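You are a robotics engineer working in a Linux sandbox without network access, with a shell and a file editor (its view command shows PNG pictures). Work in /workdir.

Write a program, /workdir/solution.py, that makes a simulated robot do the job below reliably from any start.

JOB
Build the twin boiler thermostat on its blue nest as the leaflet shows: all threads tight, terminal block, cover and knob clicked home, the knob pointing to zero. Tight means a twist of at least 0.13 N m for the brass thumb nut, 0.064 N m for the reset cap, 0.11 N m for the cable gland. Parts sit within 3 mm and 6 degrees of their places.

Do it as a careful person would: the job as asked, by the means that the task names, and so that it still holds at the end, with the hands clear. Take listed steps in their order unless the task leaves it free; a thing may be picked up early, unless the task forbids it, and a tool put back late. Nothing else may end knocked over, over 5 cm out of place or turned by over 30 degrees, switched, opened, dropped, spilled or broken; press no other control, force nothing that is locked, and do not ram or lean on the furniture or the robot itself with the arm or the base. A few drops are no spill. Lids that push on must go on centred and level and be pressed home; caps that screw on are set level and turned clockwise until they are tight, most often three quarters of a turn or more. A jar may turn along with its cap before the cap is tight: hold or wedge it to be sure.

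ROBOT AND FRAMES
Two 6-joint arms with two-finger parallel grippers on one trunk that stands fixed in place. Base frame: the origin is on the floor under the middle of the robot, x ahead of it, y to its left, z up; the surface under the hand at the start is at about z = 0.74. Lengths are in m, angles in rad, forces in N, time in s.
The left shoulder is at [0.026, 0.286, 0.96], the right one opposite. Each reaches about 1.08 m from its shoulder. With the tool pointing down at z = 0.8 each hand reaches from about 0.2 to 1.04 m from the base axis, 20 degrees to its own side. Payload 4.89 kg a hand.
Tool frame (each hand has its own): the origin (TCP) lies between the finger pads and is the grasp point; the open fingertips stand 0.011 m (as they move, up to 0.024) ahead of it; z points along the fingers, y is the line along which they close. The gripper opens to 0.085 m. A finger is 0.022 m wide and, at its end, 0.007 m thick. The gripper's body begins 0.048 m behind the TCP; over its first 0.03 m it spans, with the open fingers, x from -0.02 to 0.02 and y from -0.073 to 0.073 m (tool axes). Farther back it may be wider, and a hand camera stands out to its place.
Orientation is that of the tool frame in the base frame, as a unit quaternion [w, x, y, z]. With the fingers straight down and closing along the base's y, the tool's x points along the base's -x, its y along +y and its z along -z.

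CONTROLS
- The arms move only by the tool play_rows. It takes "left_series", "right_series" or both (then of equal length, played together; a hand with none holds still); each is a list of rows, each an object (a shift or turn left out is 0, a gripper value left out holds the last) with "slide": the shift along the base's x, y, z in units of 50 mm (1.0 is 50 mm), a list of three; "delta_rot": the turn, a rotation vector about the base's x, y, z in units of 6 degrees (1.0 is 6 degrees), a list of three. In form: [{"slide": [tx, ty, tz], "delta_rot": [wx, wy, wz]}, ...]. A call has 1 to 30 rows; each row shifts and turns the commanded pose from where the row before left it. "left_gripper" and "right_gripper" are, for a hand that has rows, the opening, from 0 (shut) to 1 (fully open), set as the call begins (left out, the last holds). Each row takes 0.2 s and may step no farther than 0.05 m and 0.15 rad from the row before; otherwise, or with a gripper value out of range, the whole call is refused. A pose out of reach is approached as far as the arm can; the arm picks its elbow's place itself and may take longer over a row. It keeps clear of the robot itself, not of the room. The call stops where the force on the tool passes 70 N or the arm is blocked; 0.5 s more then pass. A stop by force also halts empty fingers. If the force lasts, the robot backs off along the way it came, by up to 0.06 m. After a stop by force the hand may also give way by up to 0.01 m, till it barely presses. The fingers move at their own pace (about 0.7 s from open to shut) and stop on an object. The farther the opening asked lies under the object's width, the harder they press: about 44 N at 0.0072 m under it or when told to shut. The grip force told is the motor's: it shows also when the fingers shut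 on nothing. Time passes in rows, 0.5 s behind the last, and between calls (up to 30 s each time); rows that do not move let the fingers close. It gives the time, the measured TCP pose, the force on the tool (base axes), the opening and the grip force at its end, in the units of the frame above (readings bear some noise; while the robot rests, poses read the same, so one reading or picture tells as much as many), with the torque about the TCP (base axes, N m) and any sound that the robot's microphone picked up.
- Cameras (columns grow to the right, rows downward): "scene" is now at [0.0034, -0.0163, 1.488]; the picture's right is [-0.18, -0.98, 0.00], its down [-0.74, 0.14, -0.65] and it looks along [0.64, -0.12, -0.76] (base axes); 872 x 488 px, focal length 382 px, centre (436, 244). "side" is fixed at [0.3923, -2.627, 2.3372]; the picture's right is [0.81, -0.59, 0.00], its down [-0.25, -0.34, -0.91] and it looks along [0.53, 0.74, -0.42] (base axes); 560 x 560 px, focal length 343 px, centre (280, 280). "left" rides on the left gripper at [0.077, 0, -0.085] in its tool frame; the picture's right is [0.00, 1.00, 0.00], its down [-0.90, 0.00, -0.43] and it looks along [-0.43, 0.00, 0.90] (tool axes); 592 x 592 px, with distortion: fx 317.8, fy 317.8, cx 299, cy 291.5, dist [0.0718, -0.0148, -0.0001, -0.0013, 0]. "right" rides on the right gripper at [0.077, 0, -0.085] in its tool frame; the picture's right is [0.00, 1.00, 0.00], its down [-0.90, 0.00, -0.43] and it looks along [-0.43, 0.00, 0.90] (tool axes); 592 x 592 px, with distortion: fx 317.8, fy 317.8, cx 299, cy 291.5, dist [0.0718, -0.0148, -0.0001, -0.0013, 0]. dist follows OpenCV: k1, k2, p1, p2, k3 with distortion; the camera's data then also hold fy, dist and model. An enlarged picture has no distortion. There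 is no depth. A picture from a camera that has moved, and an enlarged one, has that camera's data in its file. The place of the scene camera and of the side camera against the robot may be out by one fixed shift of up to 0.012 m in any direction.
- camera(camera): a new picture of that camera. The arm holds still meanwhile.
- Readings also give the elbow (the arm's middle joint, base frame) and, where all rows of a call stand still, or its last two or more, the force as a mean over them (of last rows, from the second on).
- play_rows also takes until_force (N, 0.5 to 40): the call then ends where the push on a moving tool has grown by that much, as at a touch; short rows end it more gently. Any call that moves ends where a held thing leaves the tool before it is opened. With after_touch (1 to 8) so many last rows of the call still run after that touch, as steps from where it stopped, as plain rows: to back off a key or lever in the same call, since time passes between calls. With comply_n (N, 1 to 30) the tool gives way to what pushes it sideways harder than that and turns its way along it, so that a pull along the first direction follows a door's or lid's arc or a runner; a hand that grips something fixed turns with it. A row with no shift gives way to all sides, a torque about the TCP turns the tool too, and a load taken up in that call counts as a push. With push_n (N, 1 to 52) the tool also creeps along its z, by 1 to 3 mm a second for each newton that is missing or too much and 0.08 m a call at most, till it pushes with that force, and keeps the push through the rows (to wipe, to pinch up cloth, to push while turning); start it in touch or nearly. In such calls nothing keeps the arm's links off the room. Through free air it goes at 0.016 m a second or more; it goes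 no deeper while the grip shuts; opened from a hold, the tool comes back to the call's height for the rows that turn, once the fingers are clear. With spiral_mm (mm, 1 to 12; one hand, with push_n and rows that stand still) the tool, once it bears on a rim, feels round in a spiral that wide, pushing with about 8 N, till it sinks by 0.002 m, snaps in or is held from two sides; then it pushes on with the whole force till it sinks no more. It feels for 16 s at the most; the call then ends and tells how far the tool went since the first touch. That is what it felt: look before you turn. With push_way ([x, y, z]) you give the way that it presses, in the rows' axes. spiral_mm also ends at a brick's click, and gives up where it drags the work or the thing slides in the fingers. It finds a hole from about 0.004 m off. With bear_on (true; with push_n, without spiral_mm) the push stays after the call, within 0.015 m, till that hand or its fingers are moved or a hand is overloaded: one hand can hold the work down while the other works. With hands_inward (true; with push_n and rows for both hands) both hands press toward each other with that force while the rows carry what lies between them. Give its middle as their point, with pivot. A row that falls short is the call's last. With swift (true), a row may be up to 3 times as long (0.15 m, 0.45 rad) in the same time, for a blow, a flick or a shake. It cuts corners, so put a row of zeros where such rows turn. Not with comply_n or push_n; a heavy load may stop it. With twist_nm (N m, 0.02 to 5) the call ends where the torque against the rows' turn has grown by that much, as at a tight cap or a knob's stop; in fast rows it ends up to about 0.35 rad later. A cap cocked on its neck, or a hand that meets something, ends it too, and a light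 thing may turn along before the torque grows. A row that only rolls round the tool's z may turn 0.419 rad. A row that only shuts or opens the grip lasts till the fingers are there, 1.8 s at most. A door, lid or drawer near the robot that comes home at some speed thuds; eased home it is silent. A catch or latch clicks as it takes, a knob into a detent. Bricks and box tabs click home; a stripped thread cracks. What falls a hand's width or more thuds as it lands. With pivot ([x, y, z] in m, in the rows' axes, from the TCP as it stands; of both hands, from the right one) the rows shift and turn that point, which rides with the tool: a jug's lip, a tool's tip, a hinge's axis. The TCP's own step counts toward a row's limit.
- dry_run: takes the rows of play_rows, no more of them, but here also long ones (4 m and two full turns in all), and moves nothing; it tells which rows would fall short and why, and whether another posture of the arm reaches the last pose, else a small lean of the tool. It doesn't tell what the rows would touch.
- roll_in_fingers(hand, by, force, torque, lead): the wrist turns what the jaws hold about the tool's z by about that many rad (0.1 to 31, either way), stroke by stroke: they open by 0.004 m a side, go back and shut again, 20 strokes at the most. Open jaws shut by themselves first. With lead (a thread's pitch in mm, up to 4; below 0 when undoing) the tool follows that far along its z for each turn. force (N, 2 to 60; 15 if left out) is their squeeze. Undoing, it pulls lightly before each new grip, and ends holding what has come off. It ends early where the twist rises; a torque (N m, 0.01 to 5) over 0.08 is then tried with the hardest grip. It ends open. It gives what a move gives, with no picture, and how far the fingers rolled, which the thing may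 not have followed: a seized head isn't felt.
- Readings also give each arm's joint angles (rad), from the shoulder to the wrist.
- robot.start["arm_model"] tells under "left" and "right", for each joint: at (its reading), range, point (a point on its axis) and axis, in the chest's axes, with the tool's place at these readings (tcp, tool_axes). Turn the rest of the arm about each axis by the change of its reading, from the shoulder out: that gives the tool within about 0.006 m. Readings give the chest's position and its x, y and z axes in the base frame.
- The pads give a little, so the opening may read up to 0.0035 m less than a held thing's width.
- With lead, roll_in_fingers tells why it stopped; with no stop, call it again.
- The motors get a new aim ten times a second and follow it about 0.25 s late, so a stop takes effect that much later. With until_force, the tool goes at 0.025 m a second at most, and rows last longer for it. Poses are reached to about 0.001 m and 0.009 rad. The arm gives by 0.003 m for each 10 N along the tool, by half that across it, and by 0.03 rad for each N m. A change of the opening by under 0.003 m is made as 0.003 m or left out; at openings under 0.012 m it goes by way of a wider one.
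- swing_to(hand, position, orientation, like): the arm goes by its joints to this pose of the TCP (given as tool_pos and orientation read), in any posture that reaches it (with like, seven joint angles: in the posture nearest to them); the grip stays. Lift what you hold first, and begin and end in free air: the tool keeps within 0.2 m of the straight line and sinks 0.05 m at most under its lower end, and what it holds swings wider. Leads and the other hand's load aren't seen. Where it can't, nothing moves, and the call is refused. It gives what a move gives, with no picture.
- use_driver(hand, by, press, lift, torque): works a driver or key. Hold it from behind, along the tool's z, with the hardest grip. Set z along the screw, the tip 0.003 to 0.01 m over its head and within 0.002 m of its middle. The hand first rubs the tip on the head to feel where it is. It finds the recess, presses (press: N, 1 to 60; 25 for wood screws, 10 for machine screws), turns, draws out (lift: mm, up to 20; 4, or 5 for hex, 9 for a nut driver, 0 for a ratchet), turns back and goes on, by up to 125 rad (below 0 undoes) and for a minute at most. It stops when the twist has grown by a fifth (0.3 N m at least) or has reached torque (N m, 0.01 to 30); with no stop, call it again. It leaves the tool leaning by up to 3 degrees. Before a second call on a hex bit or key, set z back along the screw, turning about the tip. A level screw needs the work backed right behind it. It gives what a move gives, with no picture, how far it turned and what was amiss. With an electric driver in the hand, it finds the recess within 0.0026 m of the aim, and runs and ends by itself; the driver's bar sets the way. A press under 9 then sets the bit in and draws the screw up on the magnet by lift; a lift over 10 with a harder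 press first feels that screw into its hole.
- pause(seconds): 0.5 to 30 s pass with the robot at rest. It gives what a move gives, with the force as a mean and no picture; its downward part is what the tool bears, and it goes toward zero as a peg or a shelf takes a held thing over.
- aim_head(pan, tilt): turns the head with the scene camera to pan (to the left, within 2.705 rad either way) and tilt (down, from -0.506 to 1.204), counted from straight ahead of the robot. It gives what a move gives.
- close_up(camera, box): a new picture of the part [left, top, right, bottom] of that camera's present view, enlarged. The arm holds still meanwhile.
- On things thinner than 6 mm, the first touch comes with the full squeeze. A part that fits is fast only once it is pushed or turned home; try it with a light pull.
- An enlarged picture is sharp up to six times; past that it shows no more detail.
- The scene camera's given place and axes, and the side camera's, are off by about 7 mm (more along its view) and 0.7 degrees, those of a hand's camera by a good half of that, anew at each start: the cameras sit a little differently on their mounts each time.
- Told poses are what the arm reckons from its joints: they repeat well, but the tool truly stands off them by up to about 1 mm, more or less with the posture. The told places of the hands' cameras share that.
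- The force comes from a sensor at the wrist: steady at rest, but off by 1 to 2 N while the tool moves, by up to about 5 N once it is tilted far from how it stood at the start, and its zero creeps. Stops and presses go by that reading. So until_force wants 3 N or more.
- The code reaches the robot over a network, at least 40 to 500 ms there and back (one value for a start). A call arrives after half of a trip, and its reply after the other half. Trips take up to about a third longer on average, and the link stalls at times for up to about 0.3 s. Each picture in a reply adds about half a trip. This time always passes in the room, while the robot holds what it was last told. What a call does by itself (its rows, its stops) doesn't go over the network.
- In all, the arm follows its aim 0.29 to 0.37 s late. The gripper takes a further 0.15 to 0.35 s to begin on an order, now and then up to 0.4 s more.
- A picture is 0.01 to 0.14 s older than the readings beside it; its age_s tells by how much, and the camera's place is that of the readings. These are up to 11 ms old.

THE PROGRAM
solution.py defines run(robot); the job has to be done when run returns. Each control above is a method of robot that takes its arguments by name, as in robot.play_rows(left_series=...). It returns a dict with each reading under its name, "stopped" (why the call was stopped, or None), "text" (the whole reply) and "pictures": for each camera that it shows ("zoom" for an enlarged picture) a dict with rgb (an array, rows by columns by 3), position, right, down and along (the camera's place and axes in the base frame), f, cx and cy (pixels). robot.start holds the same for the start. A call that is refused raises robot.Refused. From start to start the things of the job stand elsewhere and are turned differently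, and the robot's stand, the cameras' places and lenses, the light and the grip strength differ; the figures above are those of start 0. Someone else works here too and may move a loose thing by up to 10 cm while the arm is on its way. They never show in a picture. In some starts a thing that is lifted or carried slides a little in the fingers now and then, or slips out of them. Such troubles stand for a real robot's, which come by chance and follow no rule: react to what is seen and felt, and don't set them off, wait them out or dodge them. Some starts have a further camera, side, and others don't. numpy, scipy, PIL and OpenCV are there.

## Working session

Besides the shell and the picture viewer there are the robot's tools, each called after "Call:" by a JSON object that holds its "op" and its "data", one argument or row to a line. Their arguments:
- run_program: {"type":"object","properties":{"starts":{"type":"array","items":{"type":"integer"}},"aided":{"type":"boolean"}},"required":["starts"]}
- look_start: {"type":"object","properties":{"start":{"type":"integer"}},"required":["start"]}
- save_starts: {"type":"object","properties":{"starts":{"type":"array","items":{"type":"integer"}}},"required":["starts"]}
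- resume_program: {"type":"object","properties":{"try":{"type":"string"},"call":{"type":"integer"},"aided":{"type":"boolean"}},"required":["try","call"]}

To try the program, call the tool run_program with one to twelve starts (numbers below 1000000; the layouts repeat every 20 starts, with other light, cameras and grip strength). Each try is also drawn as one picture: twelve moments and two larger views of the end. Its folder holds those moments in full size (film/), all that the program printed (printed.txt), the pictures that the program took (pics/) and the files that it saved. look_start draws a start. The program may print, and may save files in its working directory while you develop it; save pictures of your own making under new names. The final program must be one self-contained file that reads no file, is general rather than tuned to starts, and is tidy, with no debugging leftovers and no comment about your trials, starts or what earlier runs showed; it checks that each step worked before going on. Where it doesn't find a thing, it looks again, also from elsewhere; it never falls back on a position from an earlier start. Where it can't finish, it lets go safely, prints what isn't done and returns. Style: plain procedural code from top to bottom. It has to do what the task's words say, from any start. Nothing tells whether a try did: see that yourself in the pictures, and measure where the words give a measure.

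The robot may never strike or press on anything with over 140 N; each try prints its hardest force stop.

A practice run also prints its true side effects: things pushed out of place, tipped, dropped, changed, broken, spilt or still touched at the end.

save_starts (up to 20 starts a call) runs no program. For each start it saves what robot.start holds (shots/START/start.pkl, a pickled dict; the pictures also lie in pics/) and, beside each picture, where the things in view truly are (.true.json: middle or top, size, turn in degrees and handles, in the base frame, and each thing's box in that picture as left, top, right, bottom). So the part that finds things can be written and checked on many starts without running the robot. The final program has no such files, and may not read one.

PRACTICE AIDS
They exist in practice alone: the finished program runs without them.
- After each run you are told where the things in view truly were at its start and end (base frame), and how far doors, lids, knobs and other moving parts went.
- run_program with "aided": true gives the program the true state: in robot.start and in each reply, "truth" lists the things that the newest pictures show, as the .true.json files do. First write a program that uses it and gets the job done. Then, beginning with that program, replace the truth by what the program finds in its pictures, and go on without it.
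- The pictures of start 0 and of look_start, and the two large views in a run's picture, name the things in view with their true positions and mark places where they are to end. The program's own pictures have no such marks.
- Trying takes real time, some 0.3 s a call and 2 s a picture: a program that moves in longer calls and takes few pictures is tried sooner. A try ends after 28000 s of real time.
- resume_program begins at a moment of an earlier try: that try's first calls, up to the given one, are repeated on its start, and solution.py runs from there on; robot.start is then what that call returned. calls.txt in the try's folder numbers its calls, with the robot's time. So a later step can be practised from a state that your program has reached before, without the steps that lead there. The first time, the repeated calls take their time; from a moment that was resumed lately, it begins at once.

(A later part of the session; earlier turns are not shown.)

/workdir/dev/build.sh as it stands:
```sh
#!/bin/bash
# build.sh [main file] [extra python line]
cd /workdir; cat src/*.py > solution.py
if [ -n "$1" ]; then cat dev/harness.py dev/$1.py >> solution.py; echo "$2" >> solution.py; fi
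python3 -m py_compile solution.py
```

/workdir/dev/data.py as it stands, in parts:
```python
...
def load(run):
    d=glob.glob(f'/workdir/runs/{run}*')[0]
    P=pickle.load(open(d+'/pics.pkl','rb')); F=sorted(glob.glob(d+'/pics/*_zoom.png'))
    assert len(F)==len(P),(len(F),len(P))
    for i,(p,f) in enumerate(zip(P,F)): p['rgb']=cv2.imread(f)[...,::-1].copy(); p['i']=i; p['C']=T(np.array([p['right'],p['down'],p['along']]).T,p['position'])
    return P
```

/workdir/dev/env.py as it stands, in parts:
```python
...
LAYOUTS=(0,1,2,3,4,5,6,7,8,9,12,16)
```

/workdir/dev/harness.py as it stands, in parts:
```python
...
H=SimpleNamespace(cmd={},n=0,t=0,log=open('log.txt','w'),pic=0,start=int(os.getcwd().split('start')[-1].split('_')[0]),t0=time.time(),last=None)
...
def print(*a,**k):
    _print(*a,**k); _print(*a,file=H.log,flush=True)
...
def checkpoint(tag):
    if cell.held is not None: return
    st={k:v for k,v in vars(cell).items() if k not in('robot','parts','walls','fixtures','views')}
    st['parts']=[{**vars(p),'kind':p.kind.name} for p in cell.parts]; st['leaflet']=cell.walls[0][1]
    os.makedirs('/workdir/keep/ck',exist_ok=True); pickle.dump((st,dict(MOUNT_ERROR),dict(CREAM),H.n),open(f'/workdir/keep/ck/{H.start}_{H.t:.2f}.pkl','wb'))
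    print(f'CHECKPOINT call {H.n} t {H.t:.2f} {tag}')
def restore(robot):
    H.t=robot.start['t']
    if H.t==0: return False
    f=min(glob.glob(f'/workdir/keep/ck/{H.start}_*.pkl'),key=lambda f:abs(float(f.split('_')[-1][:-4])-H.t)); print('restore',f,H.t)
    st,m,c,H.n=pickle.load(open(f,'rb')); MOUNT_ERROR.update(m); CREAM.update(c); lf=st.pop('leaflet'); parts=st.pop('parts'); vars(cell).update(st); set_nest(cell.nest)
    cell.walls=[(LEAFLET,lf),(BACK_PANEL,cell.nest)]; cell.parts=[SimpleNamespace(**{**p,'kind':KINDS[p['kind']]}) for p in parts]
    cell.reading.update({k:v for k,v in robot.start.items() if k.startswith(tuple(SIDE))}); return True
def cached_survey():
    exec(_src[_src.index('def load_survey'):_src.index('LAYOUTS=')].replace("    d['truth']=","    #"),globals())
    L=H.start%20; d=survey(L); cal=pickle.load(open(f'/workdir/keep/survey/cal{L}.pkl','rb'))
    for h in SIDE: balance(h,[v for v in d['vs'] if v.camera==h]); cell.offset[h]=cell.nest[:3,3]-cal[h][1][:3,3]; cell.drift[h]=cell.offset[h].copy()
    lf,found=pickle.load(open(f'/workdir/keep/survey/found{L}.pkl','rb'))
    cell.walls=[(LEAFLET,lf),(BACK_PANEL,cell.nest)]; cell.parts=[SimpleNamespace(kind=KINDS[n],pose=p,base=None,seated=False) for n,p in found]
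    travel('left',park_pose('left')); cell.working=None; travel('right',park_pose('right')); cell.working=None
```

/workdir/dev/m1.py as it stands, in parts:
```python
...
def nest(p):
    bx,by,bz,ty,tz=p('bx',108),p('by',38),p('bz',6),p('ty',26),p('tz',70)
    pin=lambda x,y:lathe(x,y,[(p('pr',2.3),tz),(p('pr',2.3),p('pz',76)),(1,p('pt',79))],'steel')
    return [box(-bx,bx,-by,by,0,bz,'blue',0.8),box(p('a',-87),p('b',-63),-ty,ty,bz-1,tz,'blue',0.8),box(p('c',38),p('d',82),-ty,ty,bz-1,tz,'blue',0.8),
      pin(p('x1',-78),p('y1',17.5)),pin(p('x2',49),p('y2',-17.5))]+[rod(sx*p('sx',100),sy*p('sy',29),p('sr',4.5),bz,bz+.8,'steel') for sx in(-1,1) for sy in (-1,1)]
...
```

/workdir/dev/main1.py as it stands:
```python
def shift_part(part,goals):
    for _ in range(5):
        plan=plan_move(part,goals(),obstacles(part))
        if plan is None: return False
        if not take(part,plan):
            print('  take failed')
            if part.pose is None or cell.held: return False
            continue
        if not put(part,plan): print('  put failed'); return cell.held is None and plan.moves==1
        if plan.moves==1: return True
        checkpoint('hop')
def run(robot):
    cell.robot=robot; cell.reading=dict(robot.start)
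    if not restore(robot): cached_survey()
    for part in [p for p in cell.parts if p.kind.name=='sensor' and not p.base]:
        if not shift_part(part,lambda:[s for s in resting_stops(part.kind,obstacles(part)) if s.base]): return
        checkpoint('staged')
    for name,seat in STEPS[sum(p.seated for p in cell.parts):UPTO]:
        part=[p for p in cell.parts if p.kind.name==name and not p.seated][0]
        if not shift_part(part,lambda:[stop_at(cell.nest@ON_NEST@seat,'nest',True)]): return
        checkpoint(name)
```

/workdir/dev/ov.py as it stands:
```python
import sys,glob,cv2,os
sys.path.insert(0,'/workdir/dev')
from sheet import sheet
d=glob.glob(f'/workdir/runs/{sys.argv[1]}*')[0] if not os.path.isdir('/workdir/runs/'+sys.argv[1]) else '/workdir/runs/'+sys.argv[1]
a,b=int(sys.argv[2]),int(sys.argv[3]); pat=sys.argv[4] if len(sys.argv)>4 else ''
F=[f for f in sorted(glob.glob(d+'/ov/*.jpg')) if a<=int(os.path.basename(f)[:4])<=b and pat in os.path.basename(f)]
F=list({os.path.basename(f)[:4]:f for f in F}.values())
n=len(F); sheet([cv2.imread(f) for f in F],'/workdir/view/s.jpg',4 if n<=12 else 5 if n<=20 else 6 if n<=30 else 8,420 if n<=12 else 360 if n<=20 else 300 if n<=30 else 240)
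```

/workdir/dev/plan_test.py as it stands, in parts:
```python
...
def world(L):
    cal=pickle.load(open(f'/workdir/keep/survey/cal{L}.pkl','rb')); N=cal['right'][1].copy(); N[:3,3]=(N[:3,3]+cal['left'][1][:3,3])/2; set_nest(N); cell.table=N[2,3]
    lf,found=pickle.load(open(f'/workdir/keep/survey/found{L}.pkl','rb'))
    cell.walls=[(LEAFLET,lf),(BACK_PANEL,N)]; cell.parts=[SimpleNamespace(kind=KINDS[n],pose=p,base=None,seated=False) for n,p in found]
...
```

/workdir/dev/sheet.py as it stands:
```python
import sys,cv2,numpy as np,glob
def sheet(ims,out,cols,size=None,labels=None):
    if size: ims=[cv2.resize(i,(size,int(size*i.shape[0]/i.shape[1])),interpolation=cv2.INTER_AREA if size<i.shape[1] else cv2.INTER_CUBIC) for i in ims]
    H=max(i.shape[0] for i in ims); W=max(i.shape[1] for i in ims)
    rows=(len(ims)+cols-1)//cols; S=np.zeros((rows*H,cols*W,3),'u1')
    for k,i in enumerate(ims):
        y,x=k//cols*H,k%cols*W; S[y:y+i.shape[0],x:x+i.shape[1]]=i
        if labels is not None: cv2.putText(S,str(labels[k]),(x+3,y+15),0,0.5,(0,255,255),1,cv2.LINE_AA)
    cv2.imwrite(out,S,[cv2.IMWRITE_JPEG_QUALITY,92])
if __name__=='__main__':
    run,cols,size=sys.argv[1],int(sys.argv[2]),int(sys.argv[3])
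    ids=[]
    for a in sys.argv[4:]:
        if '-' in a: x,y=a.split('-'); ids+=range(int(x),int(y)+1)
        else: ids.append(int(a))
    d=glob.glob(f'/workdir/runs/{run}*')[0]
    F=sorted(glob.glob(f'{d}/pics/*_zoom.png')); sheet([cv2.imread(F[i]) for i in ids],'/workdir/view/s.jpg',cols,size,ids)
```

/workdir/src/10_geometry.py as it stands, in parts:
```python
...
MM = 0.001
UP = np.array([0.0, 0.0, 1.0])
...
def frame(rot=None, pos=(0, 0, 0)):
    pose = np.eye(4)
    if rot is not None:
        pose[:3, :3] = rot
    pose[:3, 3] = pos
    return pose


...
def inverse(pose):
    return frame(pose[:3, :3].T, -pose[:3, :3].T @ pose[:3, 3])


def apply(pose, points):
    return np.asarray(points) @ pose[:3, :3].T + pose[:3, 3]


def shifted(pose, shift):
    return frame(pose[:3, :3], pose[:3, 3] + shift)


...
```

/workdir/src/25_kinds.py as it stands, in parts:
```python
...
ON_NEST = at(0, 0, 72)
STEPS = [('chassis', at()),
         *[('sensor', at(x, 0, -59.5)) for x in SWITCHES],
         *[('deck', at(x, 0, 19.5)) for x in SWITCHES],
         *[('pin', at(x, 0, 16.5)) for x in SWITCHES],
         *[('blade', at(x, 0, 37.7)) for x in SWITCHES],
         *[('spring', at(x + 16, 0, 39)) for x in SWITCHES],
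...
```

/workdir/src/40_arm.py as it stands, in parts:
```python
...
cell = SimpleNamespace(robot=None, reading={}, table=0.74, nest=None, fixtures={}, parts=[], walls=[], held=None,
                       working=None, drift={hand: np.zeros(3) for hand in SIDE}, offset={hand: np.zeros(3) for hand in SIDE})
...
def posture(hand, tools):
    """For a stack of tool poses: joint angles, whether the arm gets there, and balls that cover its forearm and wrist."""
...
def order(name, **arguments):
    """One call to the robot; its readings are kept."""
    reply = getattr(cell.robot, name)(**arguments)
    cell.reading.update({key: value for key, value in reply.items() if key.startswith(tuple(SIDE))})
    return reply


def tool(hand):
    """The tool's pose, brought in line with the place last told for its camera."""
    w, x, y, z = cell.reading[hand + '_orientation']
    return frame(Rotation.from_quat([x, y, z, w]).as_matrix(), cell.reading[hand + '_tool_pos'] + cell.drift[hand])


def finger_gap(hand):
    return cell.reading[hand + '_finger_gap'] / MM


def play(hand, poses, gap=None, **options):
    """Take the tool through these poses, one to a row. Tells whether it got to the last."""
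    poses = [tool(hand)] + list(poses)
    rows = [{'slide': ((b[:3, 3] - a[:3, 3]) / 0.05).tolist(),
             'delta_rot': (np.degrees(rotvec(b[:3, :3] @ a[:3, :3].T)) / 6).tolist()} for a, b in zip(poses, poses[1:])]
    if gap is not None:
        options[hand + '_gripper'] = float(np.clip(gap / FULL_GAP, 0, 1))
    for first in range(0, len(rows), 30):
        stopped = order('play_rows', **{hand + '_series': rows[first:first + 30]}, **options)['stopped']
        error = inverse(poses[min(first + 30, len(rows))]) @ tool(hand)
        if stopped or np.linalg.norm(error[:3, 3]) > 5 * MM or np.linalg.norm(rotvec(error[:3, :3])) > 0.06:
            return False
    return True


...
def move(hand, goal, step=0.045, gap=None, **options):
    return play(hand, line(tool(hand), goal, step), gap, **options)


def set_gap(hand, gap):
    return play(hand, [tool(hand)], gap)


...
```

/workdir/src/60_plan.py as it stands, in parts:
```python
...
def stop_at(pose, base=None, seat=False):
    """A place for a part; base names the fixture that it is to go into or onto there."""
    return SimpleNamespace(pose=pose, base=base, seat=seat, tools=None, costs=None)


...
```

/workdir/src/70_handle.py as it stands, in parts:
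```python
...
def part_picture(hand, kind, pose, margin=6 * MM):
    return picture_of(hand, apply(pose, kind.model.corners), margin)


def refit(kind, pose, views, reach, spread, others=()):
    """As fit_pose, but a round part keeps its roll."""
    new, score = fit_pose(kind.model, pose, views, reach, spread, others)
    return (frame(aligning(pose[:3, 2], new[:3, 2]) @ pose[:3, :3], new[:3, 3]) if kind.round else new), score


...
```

View /workdir/runs/009_start23/film.png

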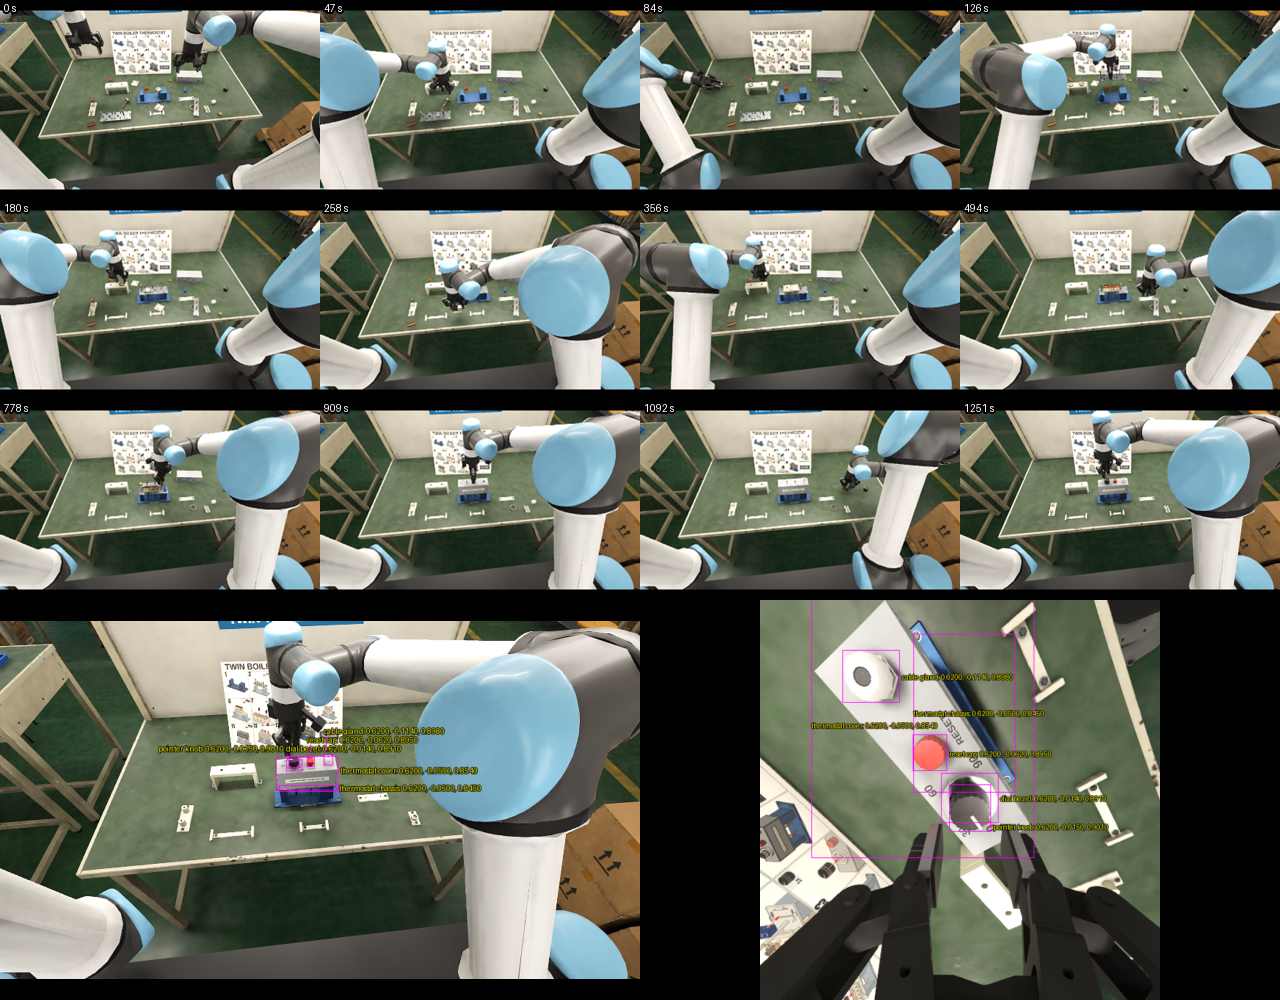

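```bash
cd /workdir && grep -v "fit \|pic e\|group" runs/009_start23/log.txt | sed 's/the force on the tool changed.*//; s/play_rows//; s/_series//' | awk '/plan cover at \[380/,0' | grep -B1 -A3 "short\|rolled\|pushed\|heard" | cut -c1-330; grep "plan\|short\|there" runs/009_start23/log.txt | head -24;  python3 dev/ov.py 009_start23 318 404
```

```text
    #460 902.2  {'right': 25, 'until_force': 8} -> [ -0.53  -0.43 147.6 ] F[ 0.1 -0.6  1.4] Tz0.020 gap57.9 g40 e[-1.38  1.67  6.72][-0.13 -0.01  0.16]! {'stopped': 'stopped in row 25 (right hand): 
  short 0.29
    #461 905.0  {'right': 10, 'push_n': 35} -> [ -0.13  -0.23 145.7 ] F[-3.4 -3.9 33.5] Tz0.000 gap57.9 g40 e[ 0.2 -0.4 -1.9][ 0.24 -0.24 -0.  ]! {'heard': 'snap'}
       | right joints allow a turn about the tool's z of: [4.189, -1.745] / heard: snap
  pushed -1.616530736039623
    #462 907.2  {'right': 1, 'right_gripper': 0.753} -> [ -0.13   0.17 145.7 ] F[ 0.3 -0.6 -0.1] Tz-0.030 gap64.3 g0 e[0.4 0.  0. ][-0.   -0.    0.16] 
    #463 909.4  {'right': 7} -> [  0.77  -0.63 189.8 ] F[ 0.6 -0.5 -0.8] Tz-0.020 gap64.3 g0 e[ -0.06  -0.56 -15.9 ][0.08 0.4  0.  ]! 
       | right joints allow a turn about the tool's z of: [4.189, -1.745]
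--
    #482 941.0  {'right': 7, 'until_force': 8} -> [ 308.87 -124.53   38.73] F[-0.2 -2.8  0.4] Tz-0.040 gap23.0 g41 e[-0.71  0.48  6.9 ][ 0.33  0.   -0.19]! {'stopped': 'stopped in row 7 (right hand): 
  short 0.71
    #483 942.3  {'right': 1, 'right_gripper': 0.339} -> [ 308.87 -124.63   38.73] F[-0.3 -2.7  0.1] Tz-0.030 gap28.8 g0 e[-0.1  0.   0. ][-0.16  0.    0.  ] 
    #484 944.5  {'right': 7} -> [ 278.47 -124.64   90.83] F[-0.3 -2.6 -1. ] Tz-0.060 gap28.8 g0 e[-0.58  0.63  0.01][-0.16  0.    0.  ] 
  there True 0.7792482510980739
--
    #503 972.0  {'right': 7, 'until_force': 8} -> [ 64.65  -0.15 182.46] F[ 0.9 -0.2  0.7] Tz-0.030 gap22.4 g40 e[-0.42  1.05 11.23][ 0.47 -0.48  0.49]! {'stopped': 'stopped in row 5 (right hand): 
  short 4.38
    #504 1037.0 roll_in_fingers {'hand': 'right', 'by': 25, 'force': 20, 'torque': 0.15, 'lead': 1.0} -> [ 64.05  -0.45 178.86] F[ 0.2 -0.2  0.1] Tz-0.030 gap34.6 g0 e[-0.3  0.6 -3.6][  -0.27   -0.61 -150.63]! {'fingers rolled': '18.326', 'strokes': '7'}
       | fingers rolled: 18.326 / strokes: 7
  rolled 0.7815537976676445
    #505 1038.5  {'right': 1, 'right_gripper': 0.339} -> [ 63.95  -0.15 178.86] F[ 0.1 -0.5 -0.1] Tz-0.010 gap29.1 g0 e[0.3 0.1 0. ][0. 0. 0.] 
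    #506 1040.7  {'right': 7} -> [ 64.04   0.25 238.76] F[ 0.3 -0.7 -0.1] Tz-0.020 gap29.1 g0 e[ 0.3  -0.29 -0.1 ][0. 0. 0.] 
  there True 2.0002026996441216
--
    #524 1077.5  {'right': 5, 'until_force': 4} -> [367.61  25.06  29.  ] F[ 0.7 -0.9  0.6] Tz-0.010 gap20.8 g40 e[0.41 0.49 6.24][-0.23 -0.05  0.44]! {'stopped': 'stopped in row 5 (right hand): 
  short -0.04
    #525 1078.8  {'right': 1, 'right_gripper': 0.315} -> [367.71  25.06  29.1 ] F[ 1.  -0.9  0.6] Tz0.000 gap26.2 g0 e[ 0.  -0.1  0.1][ 0.45 -0.06  0.06] 
    #526 1081.0  {'right': 7} -> [364.61  10.16  87.  ] F[ 1.  -0.9  0.3] Tz-0.020 gap26.2 g0 e[-0.07 -1.02  0.  ][ 0.45 -0.06  0.06] 
  there True 1.176141433124519
--
    #545 1107.9  {'right': 8, 'until_force': 8} -> [ 11.49  -0.43 179.2 ] F[ 0.8 -0.3  1.1] Tz0.010 gap20.8 g41 e[-0.01 -1.42 10.75][ 0.25  0.03 -0.33]! {'stopped': 'stopped in row 7 (right hand): 
  short 3.09
    #546 1172.6 roll_in_fingers {'hand': 'right', 'by': 25, 'force': 20, 'torque': 0.09, 'lead': 1.0} -> [ 12.49  -0.93 177.5 ] F[ 0.4 -0.8  0.7] Tz-0.020 gap31.7 g0 e[-0.5 -1.  -1.7][   0.64   -0.15 -139.93]! {'fingers rolled': '18.151', 'strokes': '7'}
       | fingers rolled: 18.151 / strokes: 7
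  rolled 1.388566275038805
    #547 1173.7  {'right': 1, 'right_gripper': 0.315} -> [ 12.49  -0.93 177.5 ] F[ 0.2 -0.8  0.7] Tz0.000 gap26.2 g0 e[0. 0. 0.][0. 0. 0.] 
    #548 1175.9  {'right': 7} -> [ 12.69  -1.03 237.3 ] F[ 0.  -0.6  0. ] Tz-0.010 gap26.2 g0 e[ 0.01 -0.41 -0.2 ][ 0.15 -0.05  0.  ] 
  there True 0.24704061323400944
--
    #567 1208.9  {'right': 10, 'until_force': 8} -> [-35.25  -0.12 172.73] F[ 0.2 -0.3  0.3] Tz0.000 gap43.5 g40 e[0.11 0.15 8.42][-0.03  0.44 -0.06]! {'stopped': 'stopped in row 10 (right hand): 
  short 2.06
    #568 1210.7  {'right': 1, 'right_gripper': 0.588} -> [-35.25   0.08 173.03] F[ 0.5 -0.5  0.4] Tz0.000 gap50.6 g0 e[0.2 0.  0.3][-0.11 -0.03  0.  ] 
    #569 1212.8  {'right': 7} -> [-35.05   0.09 232.93] F[ 0.6 -0.7 -0.6] Tz-0.020 gap50.6 g0 e[ 0.18 -0.58  0.2 ][ 0.06 -0.22  0.  ] 
  there True 1.0868616722120636
--
    #588 1243.8  {'right': 9, 'until_force': 8} -> [-35.36  -0.16 183.18] F[ 0.2 -0.4  1.4] Tz0.020 gap28.5 g40 e[-0.55 -0.71  8.73][ 0.21 -0.01 -0.15]! {'stopped': 'stopped in row 9 (right hand): 
  short 2.85
    #589 1246.5  {'right': 10, 'push_n': 35} -> [-35.96   0.84 177.78] F[-4.9 -5.1 34.9] Tz0.020 gap28.5 g41 e[ 1.   0.6 -5.4][-0.04 -0.67 -0.1 ]! {'heard': 'snap'}
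       | right joints allow a turn about the tool's z of: [3.491, -2.443] / heard: snap
  pushed -2.5456103961698506
    #590 1248.7  {'right': 1, 'right_gripper': 0.404} -> [-36.06   1.14 177.88] F[ 0.1 -0.7  0.9] Tz0.010 gap34.6 g0 e[0.3 0.1 0.1][0.1  0.05 0.  ] 
    #591 1250.9  {'right': 7} -> [-35.06  -0.65 220.88] F[ 0.4 -0.5  0. ] Tz-0.010 gap33.9 g0 e[ -1.4   -0.58 -16.9 ][-0.06  0.36  0.1 ]! 
       | right joints allow a turn about the tool's z of: [3.491, -2.443]
  [188 t314 r574] plan pin at [-394.07   12.86   10.42] left w12 z16.3 0>0 way1.0 n1 to nest c9 1s
  short -0.04
  there True 0.6114665340004379
  [209 t344 r643] plan pin at [-204.86  163.15   10.26] left w12 z16.3 1>0 way1.0 n1 to nest c9 0s
  short -0.41
  there True 0.6348898511881049
  [230 t374 r718] plan blade at [-374.51 -161.39    4.02] right w17 z2.7 1>0 way1.0 n1 to nest c7 1s
  short 0.76
  there True 0.43150641873298673
  [252 t414 r799] plan blade at [-301.78  210.36    4.13] left w17 z2.7 1>0 way1.0 n1 to nest c7 0s
  short 0.08
  there True 0.5793119123797562
  [274 t453 r890] plan spring at [ -9.25 191.28   6.99] right w10 z8.8 2>0 way1.0 n1 to nest c9 1s
  short -2.0
  there True 2.0185356320928065
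  [296 t490 r975] plan spring at [186.38 -70.26   6.78] right w10 z8.8 1>0 way1.0 n1 to nest c9 0s
  short -1.53
  there True 1.6907392039134674
  [317 t520 r1056] plan terminal at [221.69  45.3    7.89] right w40 z6.6 0>0 way1.0 n1 to nest c7 1s
  short 2.63
  there True 0.6812427043207894
  [339 t554 r1155] plan bridge at [ 259.81 -103.36   26.27] right w31 z1.8 1>0 way1.0 n1 to nest c7 2s
  short -0.42
  there True 1.6311751705113575
```

View /workdir/view/s.jpg

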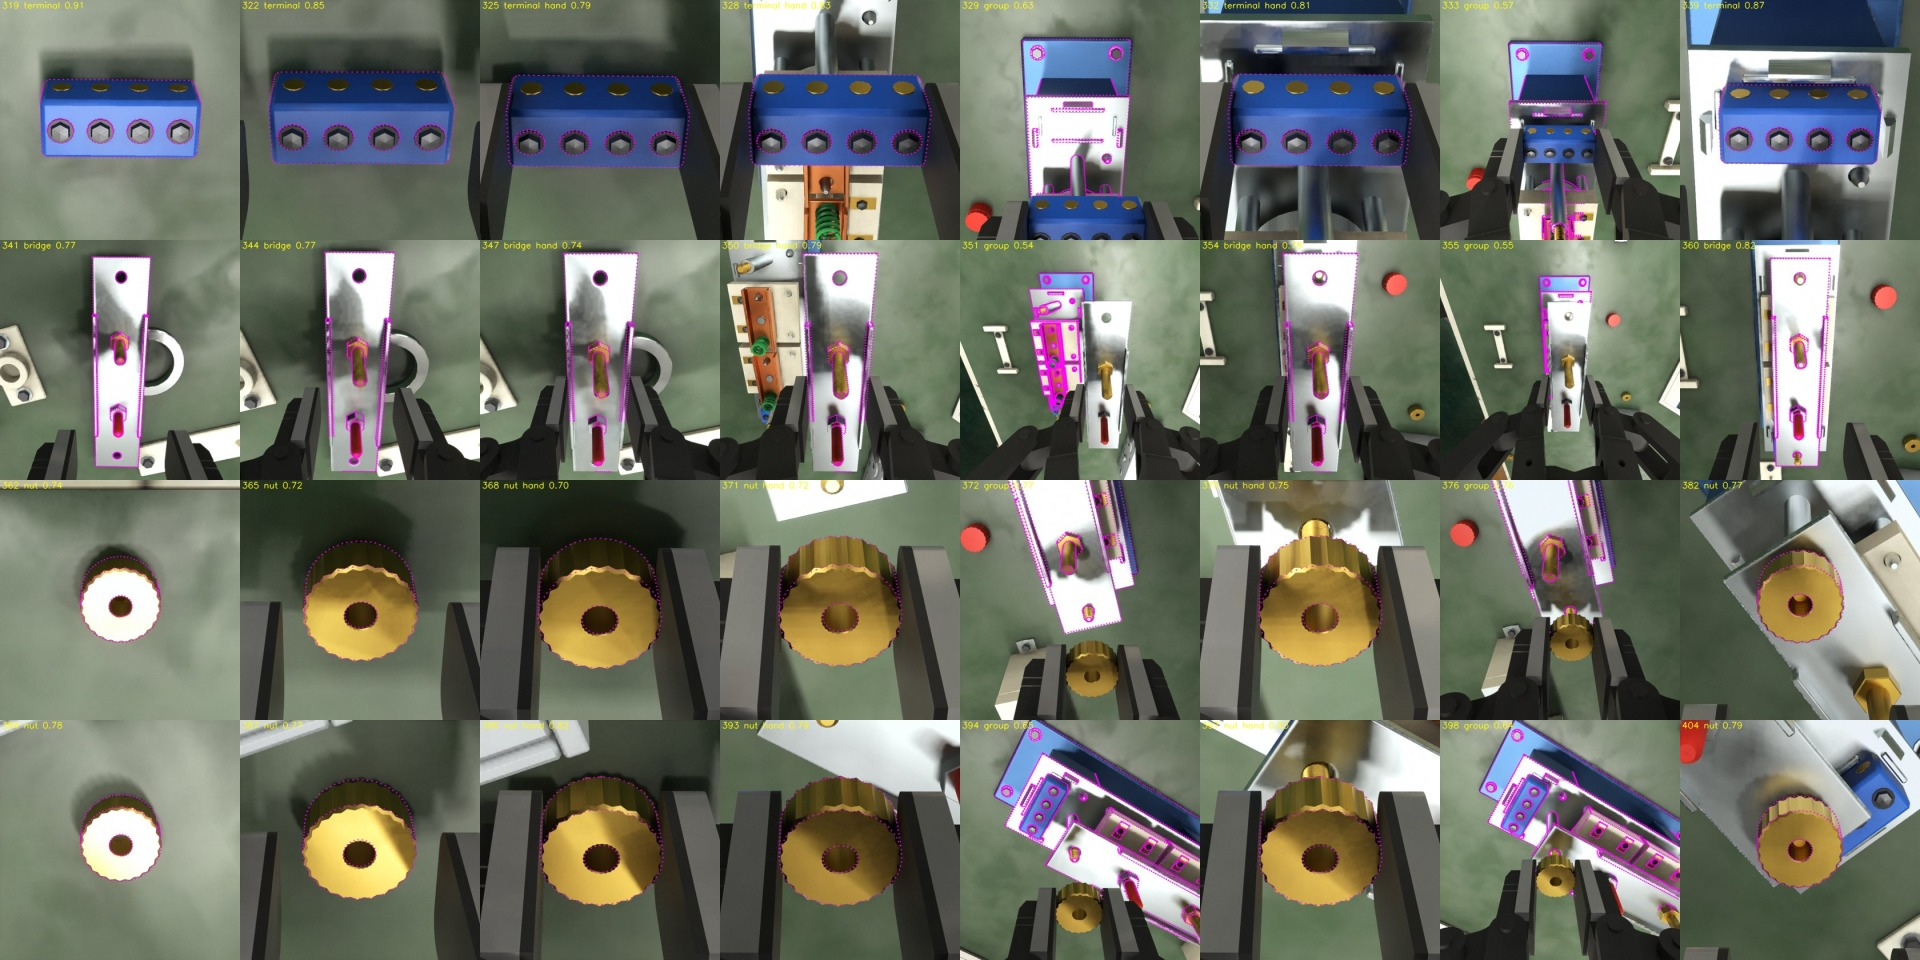

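```bash
cd /workdir && export OMP_NUM_THREADS=1 OPENBLAS_NUM_THREADS=1
python3 - <<'E'
exec(open('/workdir/dev/plan_test.py').read().split("if __name__")[0])
for L in LAYOUTS:
    world(L); print(L,[(p.kind.name,(apply(inverse(cell.nest)@p.pose,p.kind.model.middle)*1000).round().astype(int).tolist()) for p in cell.parts if p.kind.name in('sensor','cover','gland','cap')])
E
cat > dev/exp1.py <<'E'
exec(open('/workdir/dev/main1.py').read().split('def run')[0])
def spin(hand,total,step,**o):
    n=int(np.ceil(abs(total)/step)); start=tool(hand); r0=cell.reading[hand+'_joint angles'][-1]
    rows=[{'delta_rot':(start[:3,2]*np.degrees(total/n)/6).tolist()}]*n
    r=order('play_rows',**{hand+'_series':rows},**o); return r, cell.reading[hand+'_joint angles'][-1]-r0
def roll_of(hand): return posture(hand,tool(hand)[None])[0][0,5]
def height(part,wanted):
    v=part_picture(part.hand,part.kind,wanted,8*MM); v.blockers=v.blockers[:1]
    p=tool(part.hand)@part.in_hand; p=frame(wanted[:3,:3],[*wanted[:2,3],p[2,3]])
    if part.kind.name=='gland': p=frame((tool(part.hand)@part.in_hand)[:3,:3],p[:3,3])
    p,s=refit(part.kind,p,[v],2.5*MM,[.0002,.0002,.003,.001,.001,.001]); return (p[2,3]-wanted[2,3])*1000
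def overtighten(part,wanted):
    hand=part.hand
    for tq in (.05,.08,.12,.16,.22,.3,.4,.55,.75):
        if roll_of(hand)>1.5 or finger_gap(hand)>part.width+2:
            set_gap(hand,part.width+6); spin(hand,-2.5-roll_of(hand),.41); set_gap(hand,0)
        a=order('pause',seconds=.5)[hand+'_wrist_torque'][2]
        r,d=spin(hand,.75,.025,twist_nm=tq)
        print(f"  twist {tq} turned {d:.3f} Tz {a:.3f} -> {r[hand+'_wrist_torque'][2]:.3f} stopped {bool(r['stopped'])} heard {r.get('heard')}")
        if r.get('heard') or not r['stopped']: break
        set_gap(hand,part.width+6); set_gap(hand,0)
_fasten=fasten
def fasten(part,wanted,short):
    hand=part.hand
    if part.kind.name not in('nut','gland','cap'): return _fasten(part,wanted,short)
    if part.kind.name=='nut' and wanted[1,3]>cell.nest[1,3]:
        for k in range(4):
            r=order('roll_in_fingers',hand=hand,by=31,force=15,torque=.17,lead=0.8); print('  ',{k:v for k,v in r.items() if k not in('text','pictures') and not k.startswith(('left','right','chest','head'))},height(part,wanted))
            if r['stopped'] or float(r['fingers rolled'])<15: break
    else:
        z=tool(hand)[2,3]
        for k in range(10):
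            if k==0: move(hand,shifted(tool(hand),-1*MM*UP))
            r,d=spin(hand,2.85-roll_of(hand),.41,twist_nm=.05); T=r[hand+'_wrist_torque'][2]; F=r[hand+'_ft_force']
            set_gap(hand,part.width+6); h=height(part,wanted)
            print(f"  stroke {k} turned {d:.2f} Tz {T} F {F} stopped {r['stopped']} heard {r.get('heard')} h {h:.2f}")
            if r['stopped']: break
            spin(hand,-2.85-roll_of(hand),.41,**{})
            g=tool(hand); g[2,3]=(wanted@inverse(part.in_hand))[2,3]+h*MM-.5*MM; play(hand,[g]); set_gap(hand,part.width-4)
    overtighten(part,wanted); print('  final h',height(part,wanted))
def run(robot):
    cell.robot=robot; cell.reading=dict(robot.start)
    if not restore(robot): cached_survey()
    todo=[s for s in STEPS if s[0] in (('chassis','bridge','nut') if H.start==20 else ('chassis','cover','gland','cap'))]
    for name,seat in todo[sum(p.seated for p in cell.parts):]:
        part=[p for p in cell.parts if p.kind.name==name and not p.seated][0]
        if not shift_part(part,lambda:[stop_at(cell.nest@ON_NEST@seat,'nest',True)]): return
        checkpoint(name)
E
dev/build.sh exp1
```

```text
0 [('cap', [97, -128, 8]), ('cover', [177, 85, 29]), ('sensor', [40, 131, 11]), ('sensor', [-247, 139, 11]), ('gland', [270, -36, 13])]
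1 [('cap', [146, -123, 7]), ('cover', [375, 208, 29]), ('sensor', [-333, 233, 11]), ('sensor', [-58, 73, 11]), ('gland', [198, 28, 11])]
2 [('cap', [327, -194, 8]), ('cover', [356, 74, 29]), ('sensor', [-419, 91, 10]), ('sensor', [-195, 171, 11]), ('gland', [463, -143, 11])]
3 [('cap', [-43, 85, 8]), ('cover', [268, 145, 29]), ('sensor', [32, -2, 46]), ('sensor', [-187, -39, 11]), ('gland', [381, -80, 11])]
4 [('cap', [178, 111, 8]), ('cover', [479, 80, 29]), ('sensor', [-24, 95, 12]), ('sensor', [-148, 96, 11]), ('gland', [180, -79, 11])]
5 [('cap', [54, 82, 8]), ('cover', [281, 81, 29]), ('sensor', [-450, 163, 11]), ('sensor', [-171, -27, 11]), ('gland', [176, -25, 15])]
6 [('cap', [386, -119, 8]), ('cover', [73, 118, 29]), ('sensor', [-263, -141, 16]), ('sensor', [-173, -8, 10]), ('gland', [396, 67, 11])]
7 [('cap', [90, -162, 8]), ('cover', [254, 247, 29]), ('sensor', [-50, -72, 11]), ('sensor', [-518, 8, 11]), ('gland', [254, -137, 11])]
8 [('cap', [392, 19, 8]), ('cover', [80, 151, 29]), ('sensor', [-336, 190, 12]), ('sensor', [-137, -17, 14]), ('gland', [188, -85, 11])]
9 [('cap', [473, -98, 8]), ('cover', [141, 104, 30]), ('sensor', [-25, 23, 18]), ('sensor', [-366, 133, 9]), ('gland', [180, -173, 11])]
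12 [('cap', [150, 45, 8]), ('cover', [440, 77, 28]), ('sensor', [-413, 248, 10]), ('sensor', [-464, 7, 13]), ('gland', [3, 101, 11])]
16 [('cap', [163, -118, 8]), ('cover', [295, 15, 29]), ('sensor', [-453, -12, 11]), ('sensor', [-20, 102, 12]), ('gland', [236, -138, 11])]
```

```bash
cd /workdir && python3 -c "
import pickle; d=pickle.load(open('shots/0/start.pkl','rb')); print(list(d)); print(d['arm_model']['right'] if 0 else [ (j['range']) for j in d['arm_model']['right']['joints']] if 'joints' in d['arm_model']['right'] else d['arm_model']['right'])"
```

```text
['stopped', 'text', 't', 'left_tool_pos', 'left_orientation', 'left_ft_force', 'left_wrist_torque', 'left_finger_gap', 'left_gripper_force', 'left_joint angles', 'left_elbow', 'right_tool_pos', 'right_orientation', 'right_ft_force', 'right_wrist_torque', 'right_finger_gap', 'right_gripper_force', 'right_joint angles', 'right_elbow', 'chest position', 'chest axes', 'head pan, tilt', 'pictures', 'arm_model']
{'at': [-0.10297, 0.30473, 0.0, 1.45997, 1.76715, 1.57516, -0.10367], 'range': [[-2.96706, 2.96706], [-1.65806, 1.95477], [0.0, 0.0], [0.03491, 2.86234], [-1.15192, 4.76475], [-2.96706, 2.96706], [-3.05433, 3.05433]], 'point': [[0.06, -0.42, 0.0], [0.0742, -0.2827, 0.0], [0.0742, -0.2827, 0.0], [0.1876, -0.4262, 0.4054], [0.5702, -0.4657, 0.3299], [0.5833, -0.3394, 0.3299], [0.6829, -0.3501, 0.2301]], 'axis': [[0.0, 0.0, 1.0], [0.1028, 0.9947, 0.0], [0.0, 0.0, 0.0], [0.1028, 0.9947, 0.0], [-0.1028, -0.9947, 0.0], [-0.9947, 0.1028, -0.0023], [0.0019, -0.0045, -1.0]], 'slides': [False, False, False, False, False, False, False], 'tcp': [0.6832, -0.3508, 0.088], 'tool_axes': [[-1.0, -0.0007, -0.0019], [-0.0007, 1.0, -0.0045], [0.0019, -0.0045, -1.0]]}
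```

Call:
{"op": "run_program", "data": {
  "starts": [20,25]
}}

```text
start 20: the program crashed; ended at 270 s after 72 calls; force stops 0; side effects: none; picture: runs/010_start20/film.png
truly, at the start (base frame, m): thermostat chassis middle [0.559, 0.173, 0.78], turned -7.0 degrees; bulb sensor middle [0.8, -0.14, 0.751], turned -67.0 degrees; ceramic switch deck middle [0.513, 0.284, 0.755], turned 158.0 degrees; push pin middle [0.642, 0.251, 0.75], turned -19.0 degrees; copper contact blade middle [0.706, 0.134, 0.744], turned -132.0 degrees; return spring middle [0.593, -0.355, 0.747], turned 161.0 degrees; bulb sensor middle [0.809, 0.146, 0.751], turned 60.0 degrees; ceramic switch deck middle [0.82, -0.03, 0.755], turned -9.0 degrees; push pin middle [0.809, 0.221, 0.75], turned 91.0 degrees; copper contact blade middle [0.749, 0.347, 0.744], turned -154.0 degrees; return spring middle [0.578, -0.326, 0.747], turned -27.0 degrees; spindle bridge middle [0.495, -0.019, 0.765], turned 89.0 degrees; dial bezel middle [0.693, -0.434, 0.744], turned -135.0 degrees; terminal block middle [0.786, -0.403, 0.748], turned 20.0 degrees; brass thumb nut middle [0.498, 0.045, 0.746], turned -123.0 degrees; brass thumb nut middle [0.545, -0.027, 0.745], turned 171.0 degrees
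truly, at the end (base frame, m): thermostat chassis middle [0.67, -0.1, 0.845], turned -90.0 degrees; bulb sensor middle [0.8, -0.14, 0.751], turned -67.0 degrees; ceramic switch deck middle [0.513, 0.284, 0.755], turned 158.0 degrees; push pin middle [0.642, 0.251, 0.75], turned -19.0 degrees; copper contact blade middle [0.706, 0.134, 0.744], turned -132.0 degrees; return spring middle [0.593, -0.355, 0.747], turned 161.0 degrees; bulb sensor middle [0.809, 0.146, 0.751], turned 60.0 degrees; ceramic switch deck middle [0.82, -0.03, 0.755], turned -9.0 degrees; push pin middle [0.809, 0.221, 0.75], turned 91.0 degrees; copper contact blade middle [0.749, 0.347, 0.744], turned -154.0 degrees; return spring middle [0.578, -0.326, 0.747], turned -27.0 degrees; spindle bridge middle [0.671, -0.088, 0.885], turned -90.0 degrees; dial bezel middle [0.693, -0.434, 0.744], turned -135.0 degrees; terminal block middle [0.786, -0.403, 0.748], turned 20.0 degrees; brass thumb nut middle [0.498, 0.045, 0.745], turned -123.0 degrees; brass thumb nut middle [0.67, -0.028, 0.875], turned 135.0 degrees
  [2 t7 r12] plan chassis at [-272.97 -111.     40.03] left w42 z6.5 9>0 way1.0 n1 to nest c6 1s
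  short 0.04
  there True 0.794409459962479
CHECKPOINT call 23 t 36.00 chassis
  [23 t36 r75] plan bridge at [ -81.1  -174.4    24.49] right w31 z-1.7 5>0 way1.0 n1 to nest c6 2s
  short 0.14
  there True 0.8905397268914489
CHECKPOINT call 45 t 74.80 bridge
  [45 t75 r156] plan nut at [ -73.27 -125.27    4.42] left w20 z3.7 2>0 way1.0 n1 to nest c8 0s
  short 6.2
   {'stopped': None, 't': 168.0, 'fingers rolled': 17.453, 'strokes': 7} 6.79288301844605
   {'stopped': None, 't': 230.0, 'fingers rolled': 15.708, 'strokes': 6} 4.778418199847478
   {'stopped': 'the twist at the wrist rose to the torque asked for', 't': 265.7, 'fingers rolled': 4.433, 'strokes': 4} 1.630366100923486
Traceback (most recent call last):
  File "solution.py", line 1776, in run
    if not shift_part(part,lambda:[stop_at(cell.nest@ON_NEST@seat,'nest',True)]): return
           ~~~~~~~~~~^^^^^^^^^^^^^^^^^^^^^^^^^^^^^^^^^^^^^^^^^^^^^^^^^^^^^^^^^^^
  File "<string>", line 9, in shift_part
  File "solution.py", line 1623, in put
    fasten(part, wanted, short)
    ~~~~~~^^^^^^^^^^^^^^^^^^^^^
  File "solution.py", line 1769, in fasten
    overtighten(part,wanted); print('  final h',height(part,wanted))
    ~~~~~~~~~~~^^^^^^^^^^^^^
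  File "solution.py", line 1745, in overtighten
    set_gap(hand,part.width+6); spin(hand,-2.5-roll_of(hand),.41); set_gap(hand,0)
                                ~~~~^^^^^^^^^^^^^^^^^^^^^^^^^^^^^
  File "solution.py", line 1734, in spin
    r=order('play_rows',**{hand+'_series':rows},**o); return r, cell.reading[hand+'_joint angles'][-1]-r0
  File "solution.py", line 1660, in order
    for row in a.get(hh+'_series',[]): H.cmd[hh]=frame(turn(np.radians(6*np.array(row['delta_rot'])))@H.cmd[hh][:3,:3],H.cmd[hh][:3,3]+.05*np.array(row['slide']))
                                                                                                                                                    ~~~^^^^^^^^^
KeyError: 'slide'

start 25: the program crashed; ended at 243 s after 127 calls; force stops 0; side effects: tw gland is still touched; picture: runs/010_start25/film.png
truly, at the start (base frame, m): thermostat chassis middle [0.499, 0.109, 0.781], turned 110.0 degrees; bulb sensor middle [0.783, 0.5, 0.751], turned -150.0 degrees; ceramic switch deck middle [0.607, 0.489, 0.755], turned 56.0 degrees; push pin middle [0.729, 0.396, 0.75], turned 52.0 degrees; copper contact blade middle [0.47, 0.398, 0.744], turned -49.0 degrees; return spring middle [0.684, -0.109, 0.747], turned 163.0 degrees; bulb sensor middle [0.592, 0.221, 0.751], turned -171.0 degrees; ceramic switch deck middle [0.463, 0.488, 0.755], turned -111.0 degrees; copper contact blade middle [0.802, 0.395, 0.744], turned -90.0 degrees; return spring middle [0.768, -0.105, 0.747], turned 97.0 degrees; spindle bridge middle [0.719, 0.187, 0.76], turned 175.0 degrees; dial bezel middle [0.667, -0.394, 0.744], turned -45.0 degrees; terminal block middle [0.768, 0.093, 0.748], turned -71.0 degrees; brass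 thumb nut middle [0.47, -0.165, 0.745], turned -102.0 degrees; brass thumb nut middle [0.552, -0.052, 0.745], turned 90.0 degrees; thermostat cover middle [0.701, -0.231, 0.769], turned 28.0 degrees
truly, at the end (base frame, m): thermostat chassis middle [0.62, 0.049, 0.846], turned -90.0 degrees; bulb sensor middle [0.783, 0.5, 0.751], turned -150.0 degrees; ceramic switch deck middle [0.607, 0.489, 0.755], turned 56.0 degrees; push pin middle [0.729, 0.396, 0.75], turned 52.0 degrees; copper contact blade middle [0.47, 0.398, 0.744], turned -49.0 degrees; return spring middle [0.684, -0.109, 0.747], turned 163.0 degrees; bulb sensor middle [0.592, 0.221, 0.751], turned -171.0 degrees; ceramic switch deck middle [0.463, 0.488, 0.755], turned -111.0 degrees; copper contact blade middle [0.802, 0.395, 0.744], turned -90.0 degrees; return spring middle [0.768, -0.105, 0.747], turned 97.0 degrees; spindle bridge middle [0.719, 0.187, 0.76], turned 175.0 degrees; dial bezel middle [0.667, -0.394, 0.744], turned -45.0 degrees; terminal block middle [0.768, 0.093, 0.748], turned -71.0 degrees; brass thumb nut middle [0.47, -0.165, 0.745], turned -102.0 degrees; brass thumb nut middle [0.552, -0.052, 0.745], turned 90.0 degrees; thermostat cover middle [0.619, 0.049, 0.855], turned -90.0 degrees
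  [2 t7 r14] plan chassis at [ -58.65 -120.8    41.07] left w42 z6.5 5>0 way1.0 n1 to nest c6 1s
  short 0.13
  there True 0.7596744990571694
CHECKPOINT call 23 t 41.00 chassis
  [23 t41 r99] plan cover at [280.96  80.87  28.99] right w71 z35.6 45>45 way1.0 n3 to None c21 14s
  short 0.14
  there True 1.1730072144426484
CHECKPOINT call 43 t 88.90 hop
  [43 t89 r193] plan cover at [-109.88 -129.87   89.04] left w58 z63.1 45>45 way1.0 n2 to None c13 12s
  short 0.35
  there True 0.9489135172820914
CHECKPOINT call 63 t 136.30 hop
  [63 t136 r276] plan cover at [-289.29  -19.54   38.18] left w58 z51.0 0>0 way1.0 n1 to nest c6 0s
  short 0.84
  pushed -0.8612942946751856
  there True 0.9673549709329043
CHECKPOINT call 85 t 172.40 cover
  [85 t172 r355] plan gland at [176.18 -24.78  15.2 ] right w23 z12.2 61>30 way1.0 n2 to gland ring c15 3s
  short -0.5
  there True 0.7516376217772737
CHECKPOINT call 107 t 211.60 hop
  [107 t212 r426] plan gland at [ 325.   -125.     19.25] right w23 z11.3 0>0 way1.0 n1 to nest c6 0s
  short 4.85
Traceback (most recent call last):
  File "solution.py", line 1776, in run
    if not shift_part(part,lambda:[stop_at(cell.nest@ON_NEST@seat,'nest',True)]): return
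           ~~~~~~~~~~^^^^^^^^^^^^^^^^^^^^^^^^^^^^^^^^^^^^^^^^^^^^^^^^^^^^^^^^^^^
  File "<string>", line 9, in shift_part
  File "solution.py", line 1623, in put
    fasten(part, wanted, short)
    ~~~~~~^^^^^^^^^^^^^^^^^^^^^
  File "solution.py", line 1763, in fasten
    r,d=spin(hand,2.85-roll_of(hand),.41,twist_nm=.05); T=r[hand+'_wrist_torque'][2]; F=r[hand+'_ft_force']
        ~~~~^^^^^^^^^^^^^^^^^^^^^^^^^^^^^^^^^^^^^^^^^^
  File "solution.py", line 1734, in spin
    r=order('play_rows',**{hand+'_series':rows},**o); return r, cell.reading[hand+'_joint angles'][-1]-r0
  File "solution.py", line 1660, in order
    for row in a.get(hh+'_series',[]): H.cmd[hh]=frame(turn(np.radians(6*np.array(row['delta_rot'])))@H.cmd[hh][:3,:3],H.cmd[hh][:3,3]+.05*np.array(row['slide']))
                                                                                                                                                    ~~~^^^^^^^^^
KeyError: 'slide'
```

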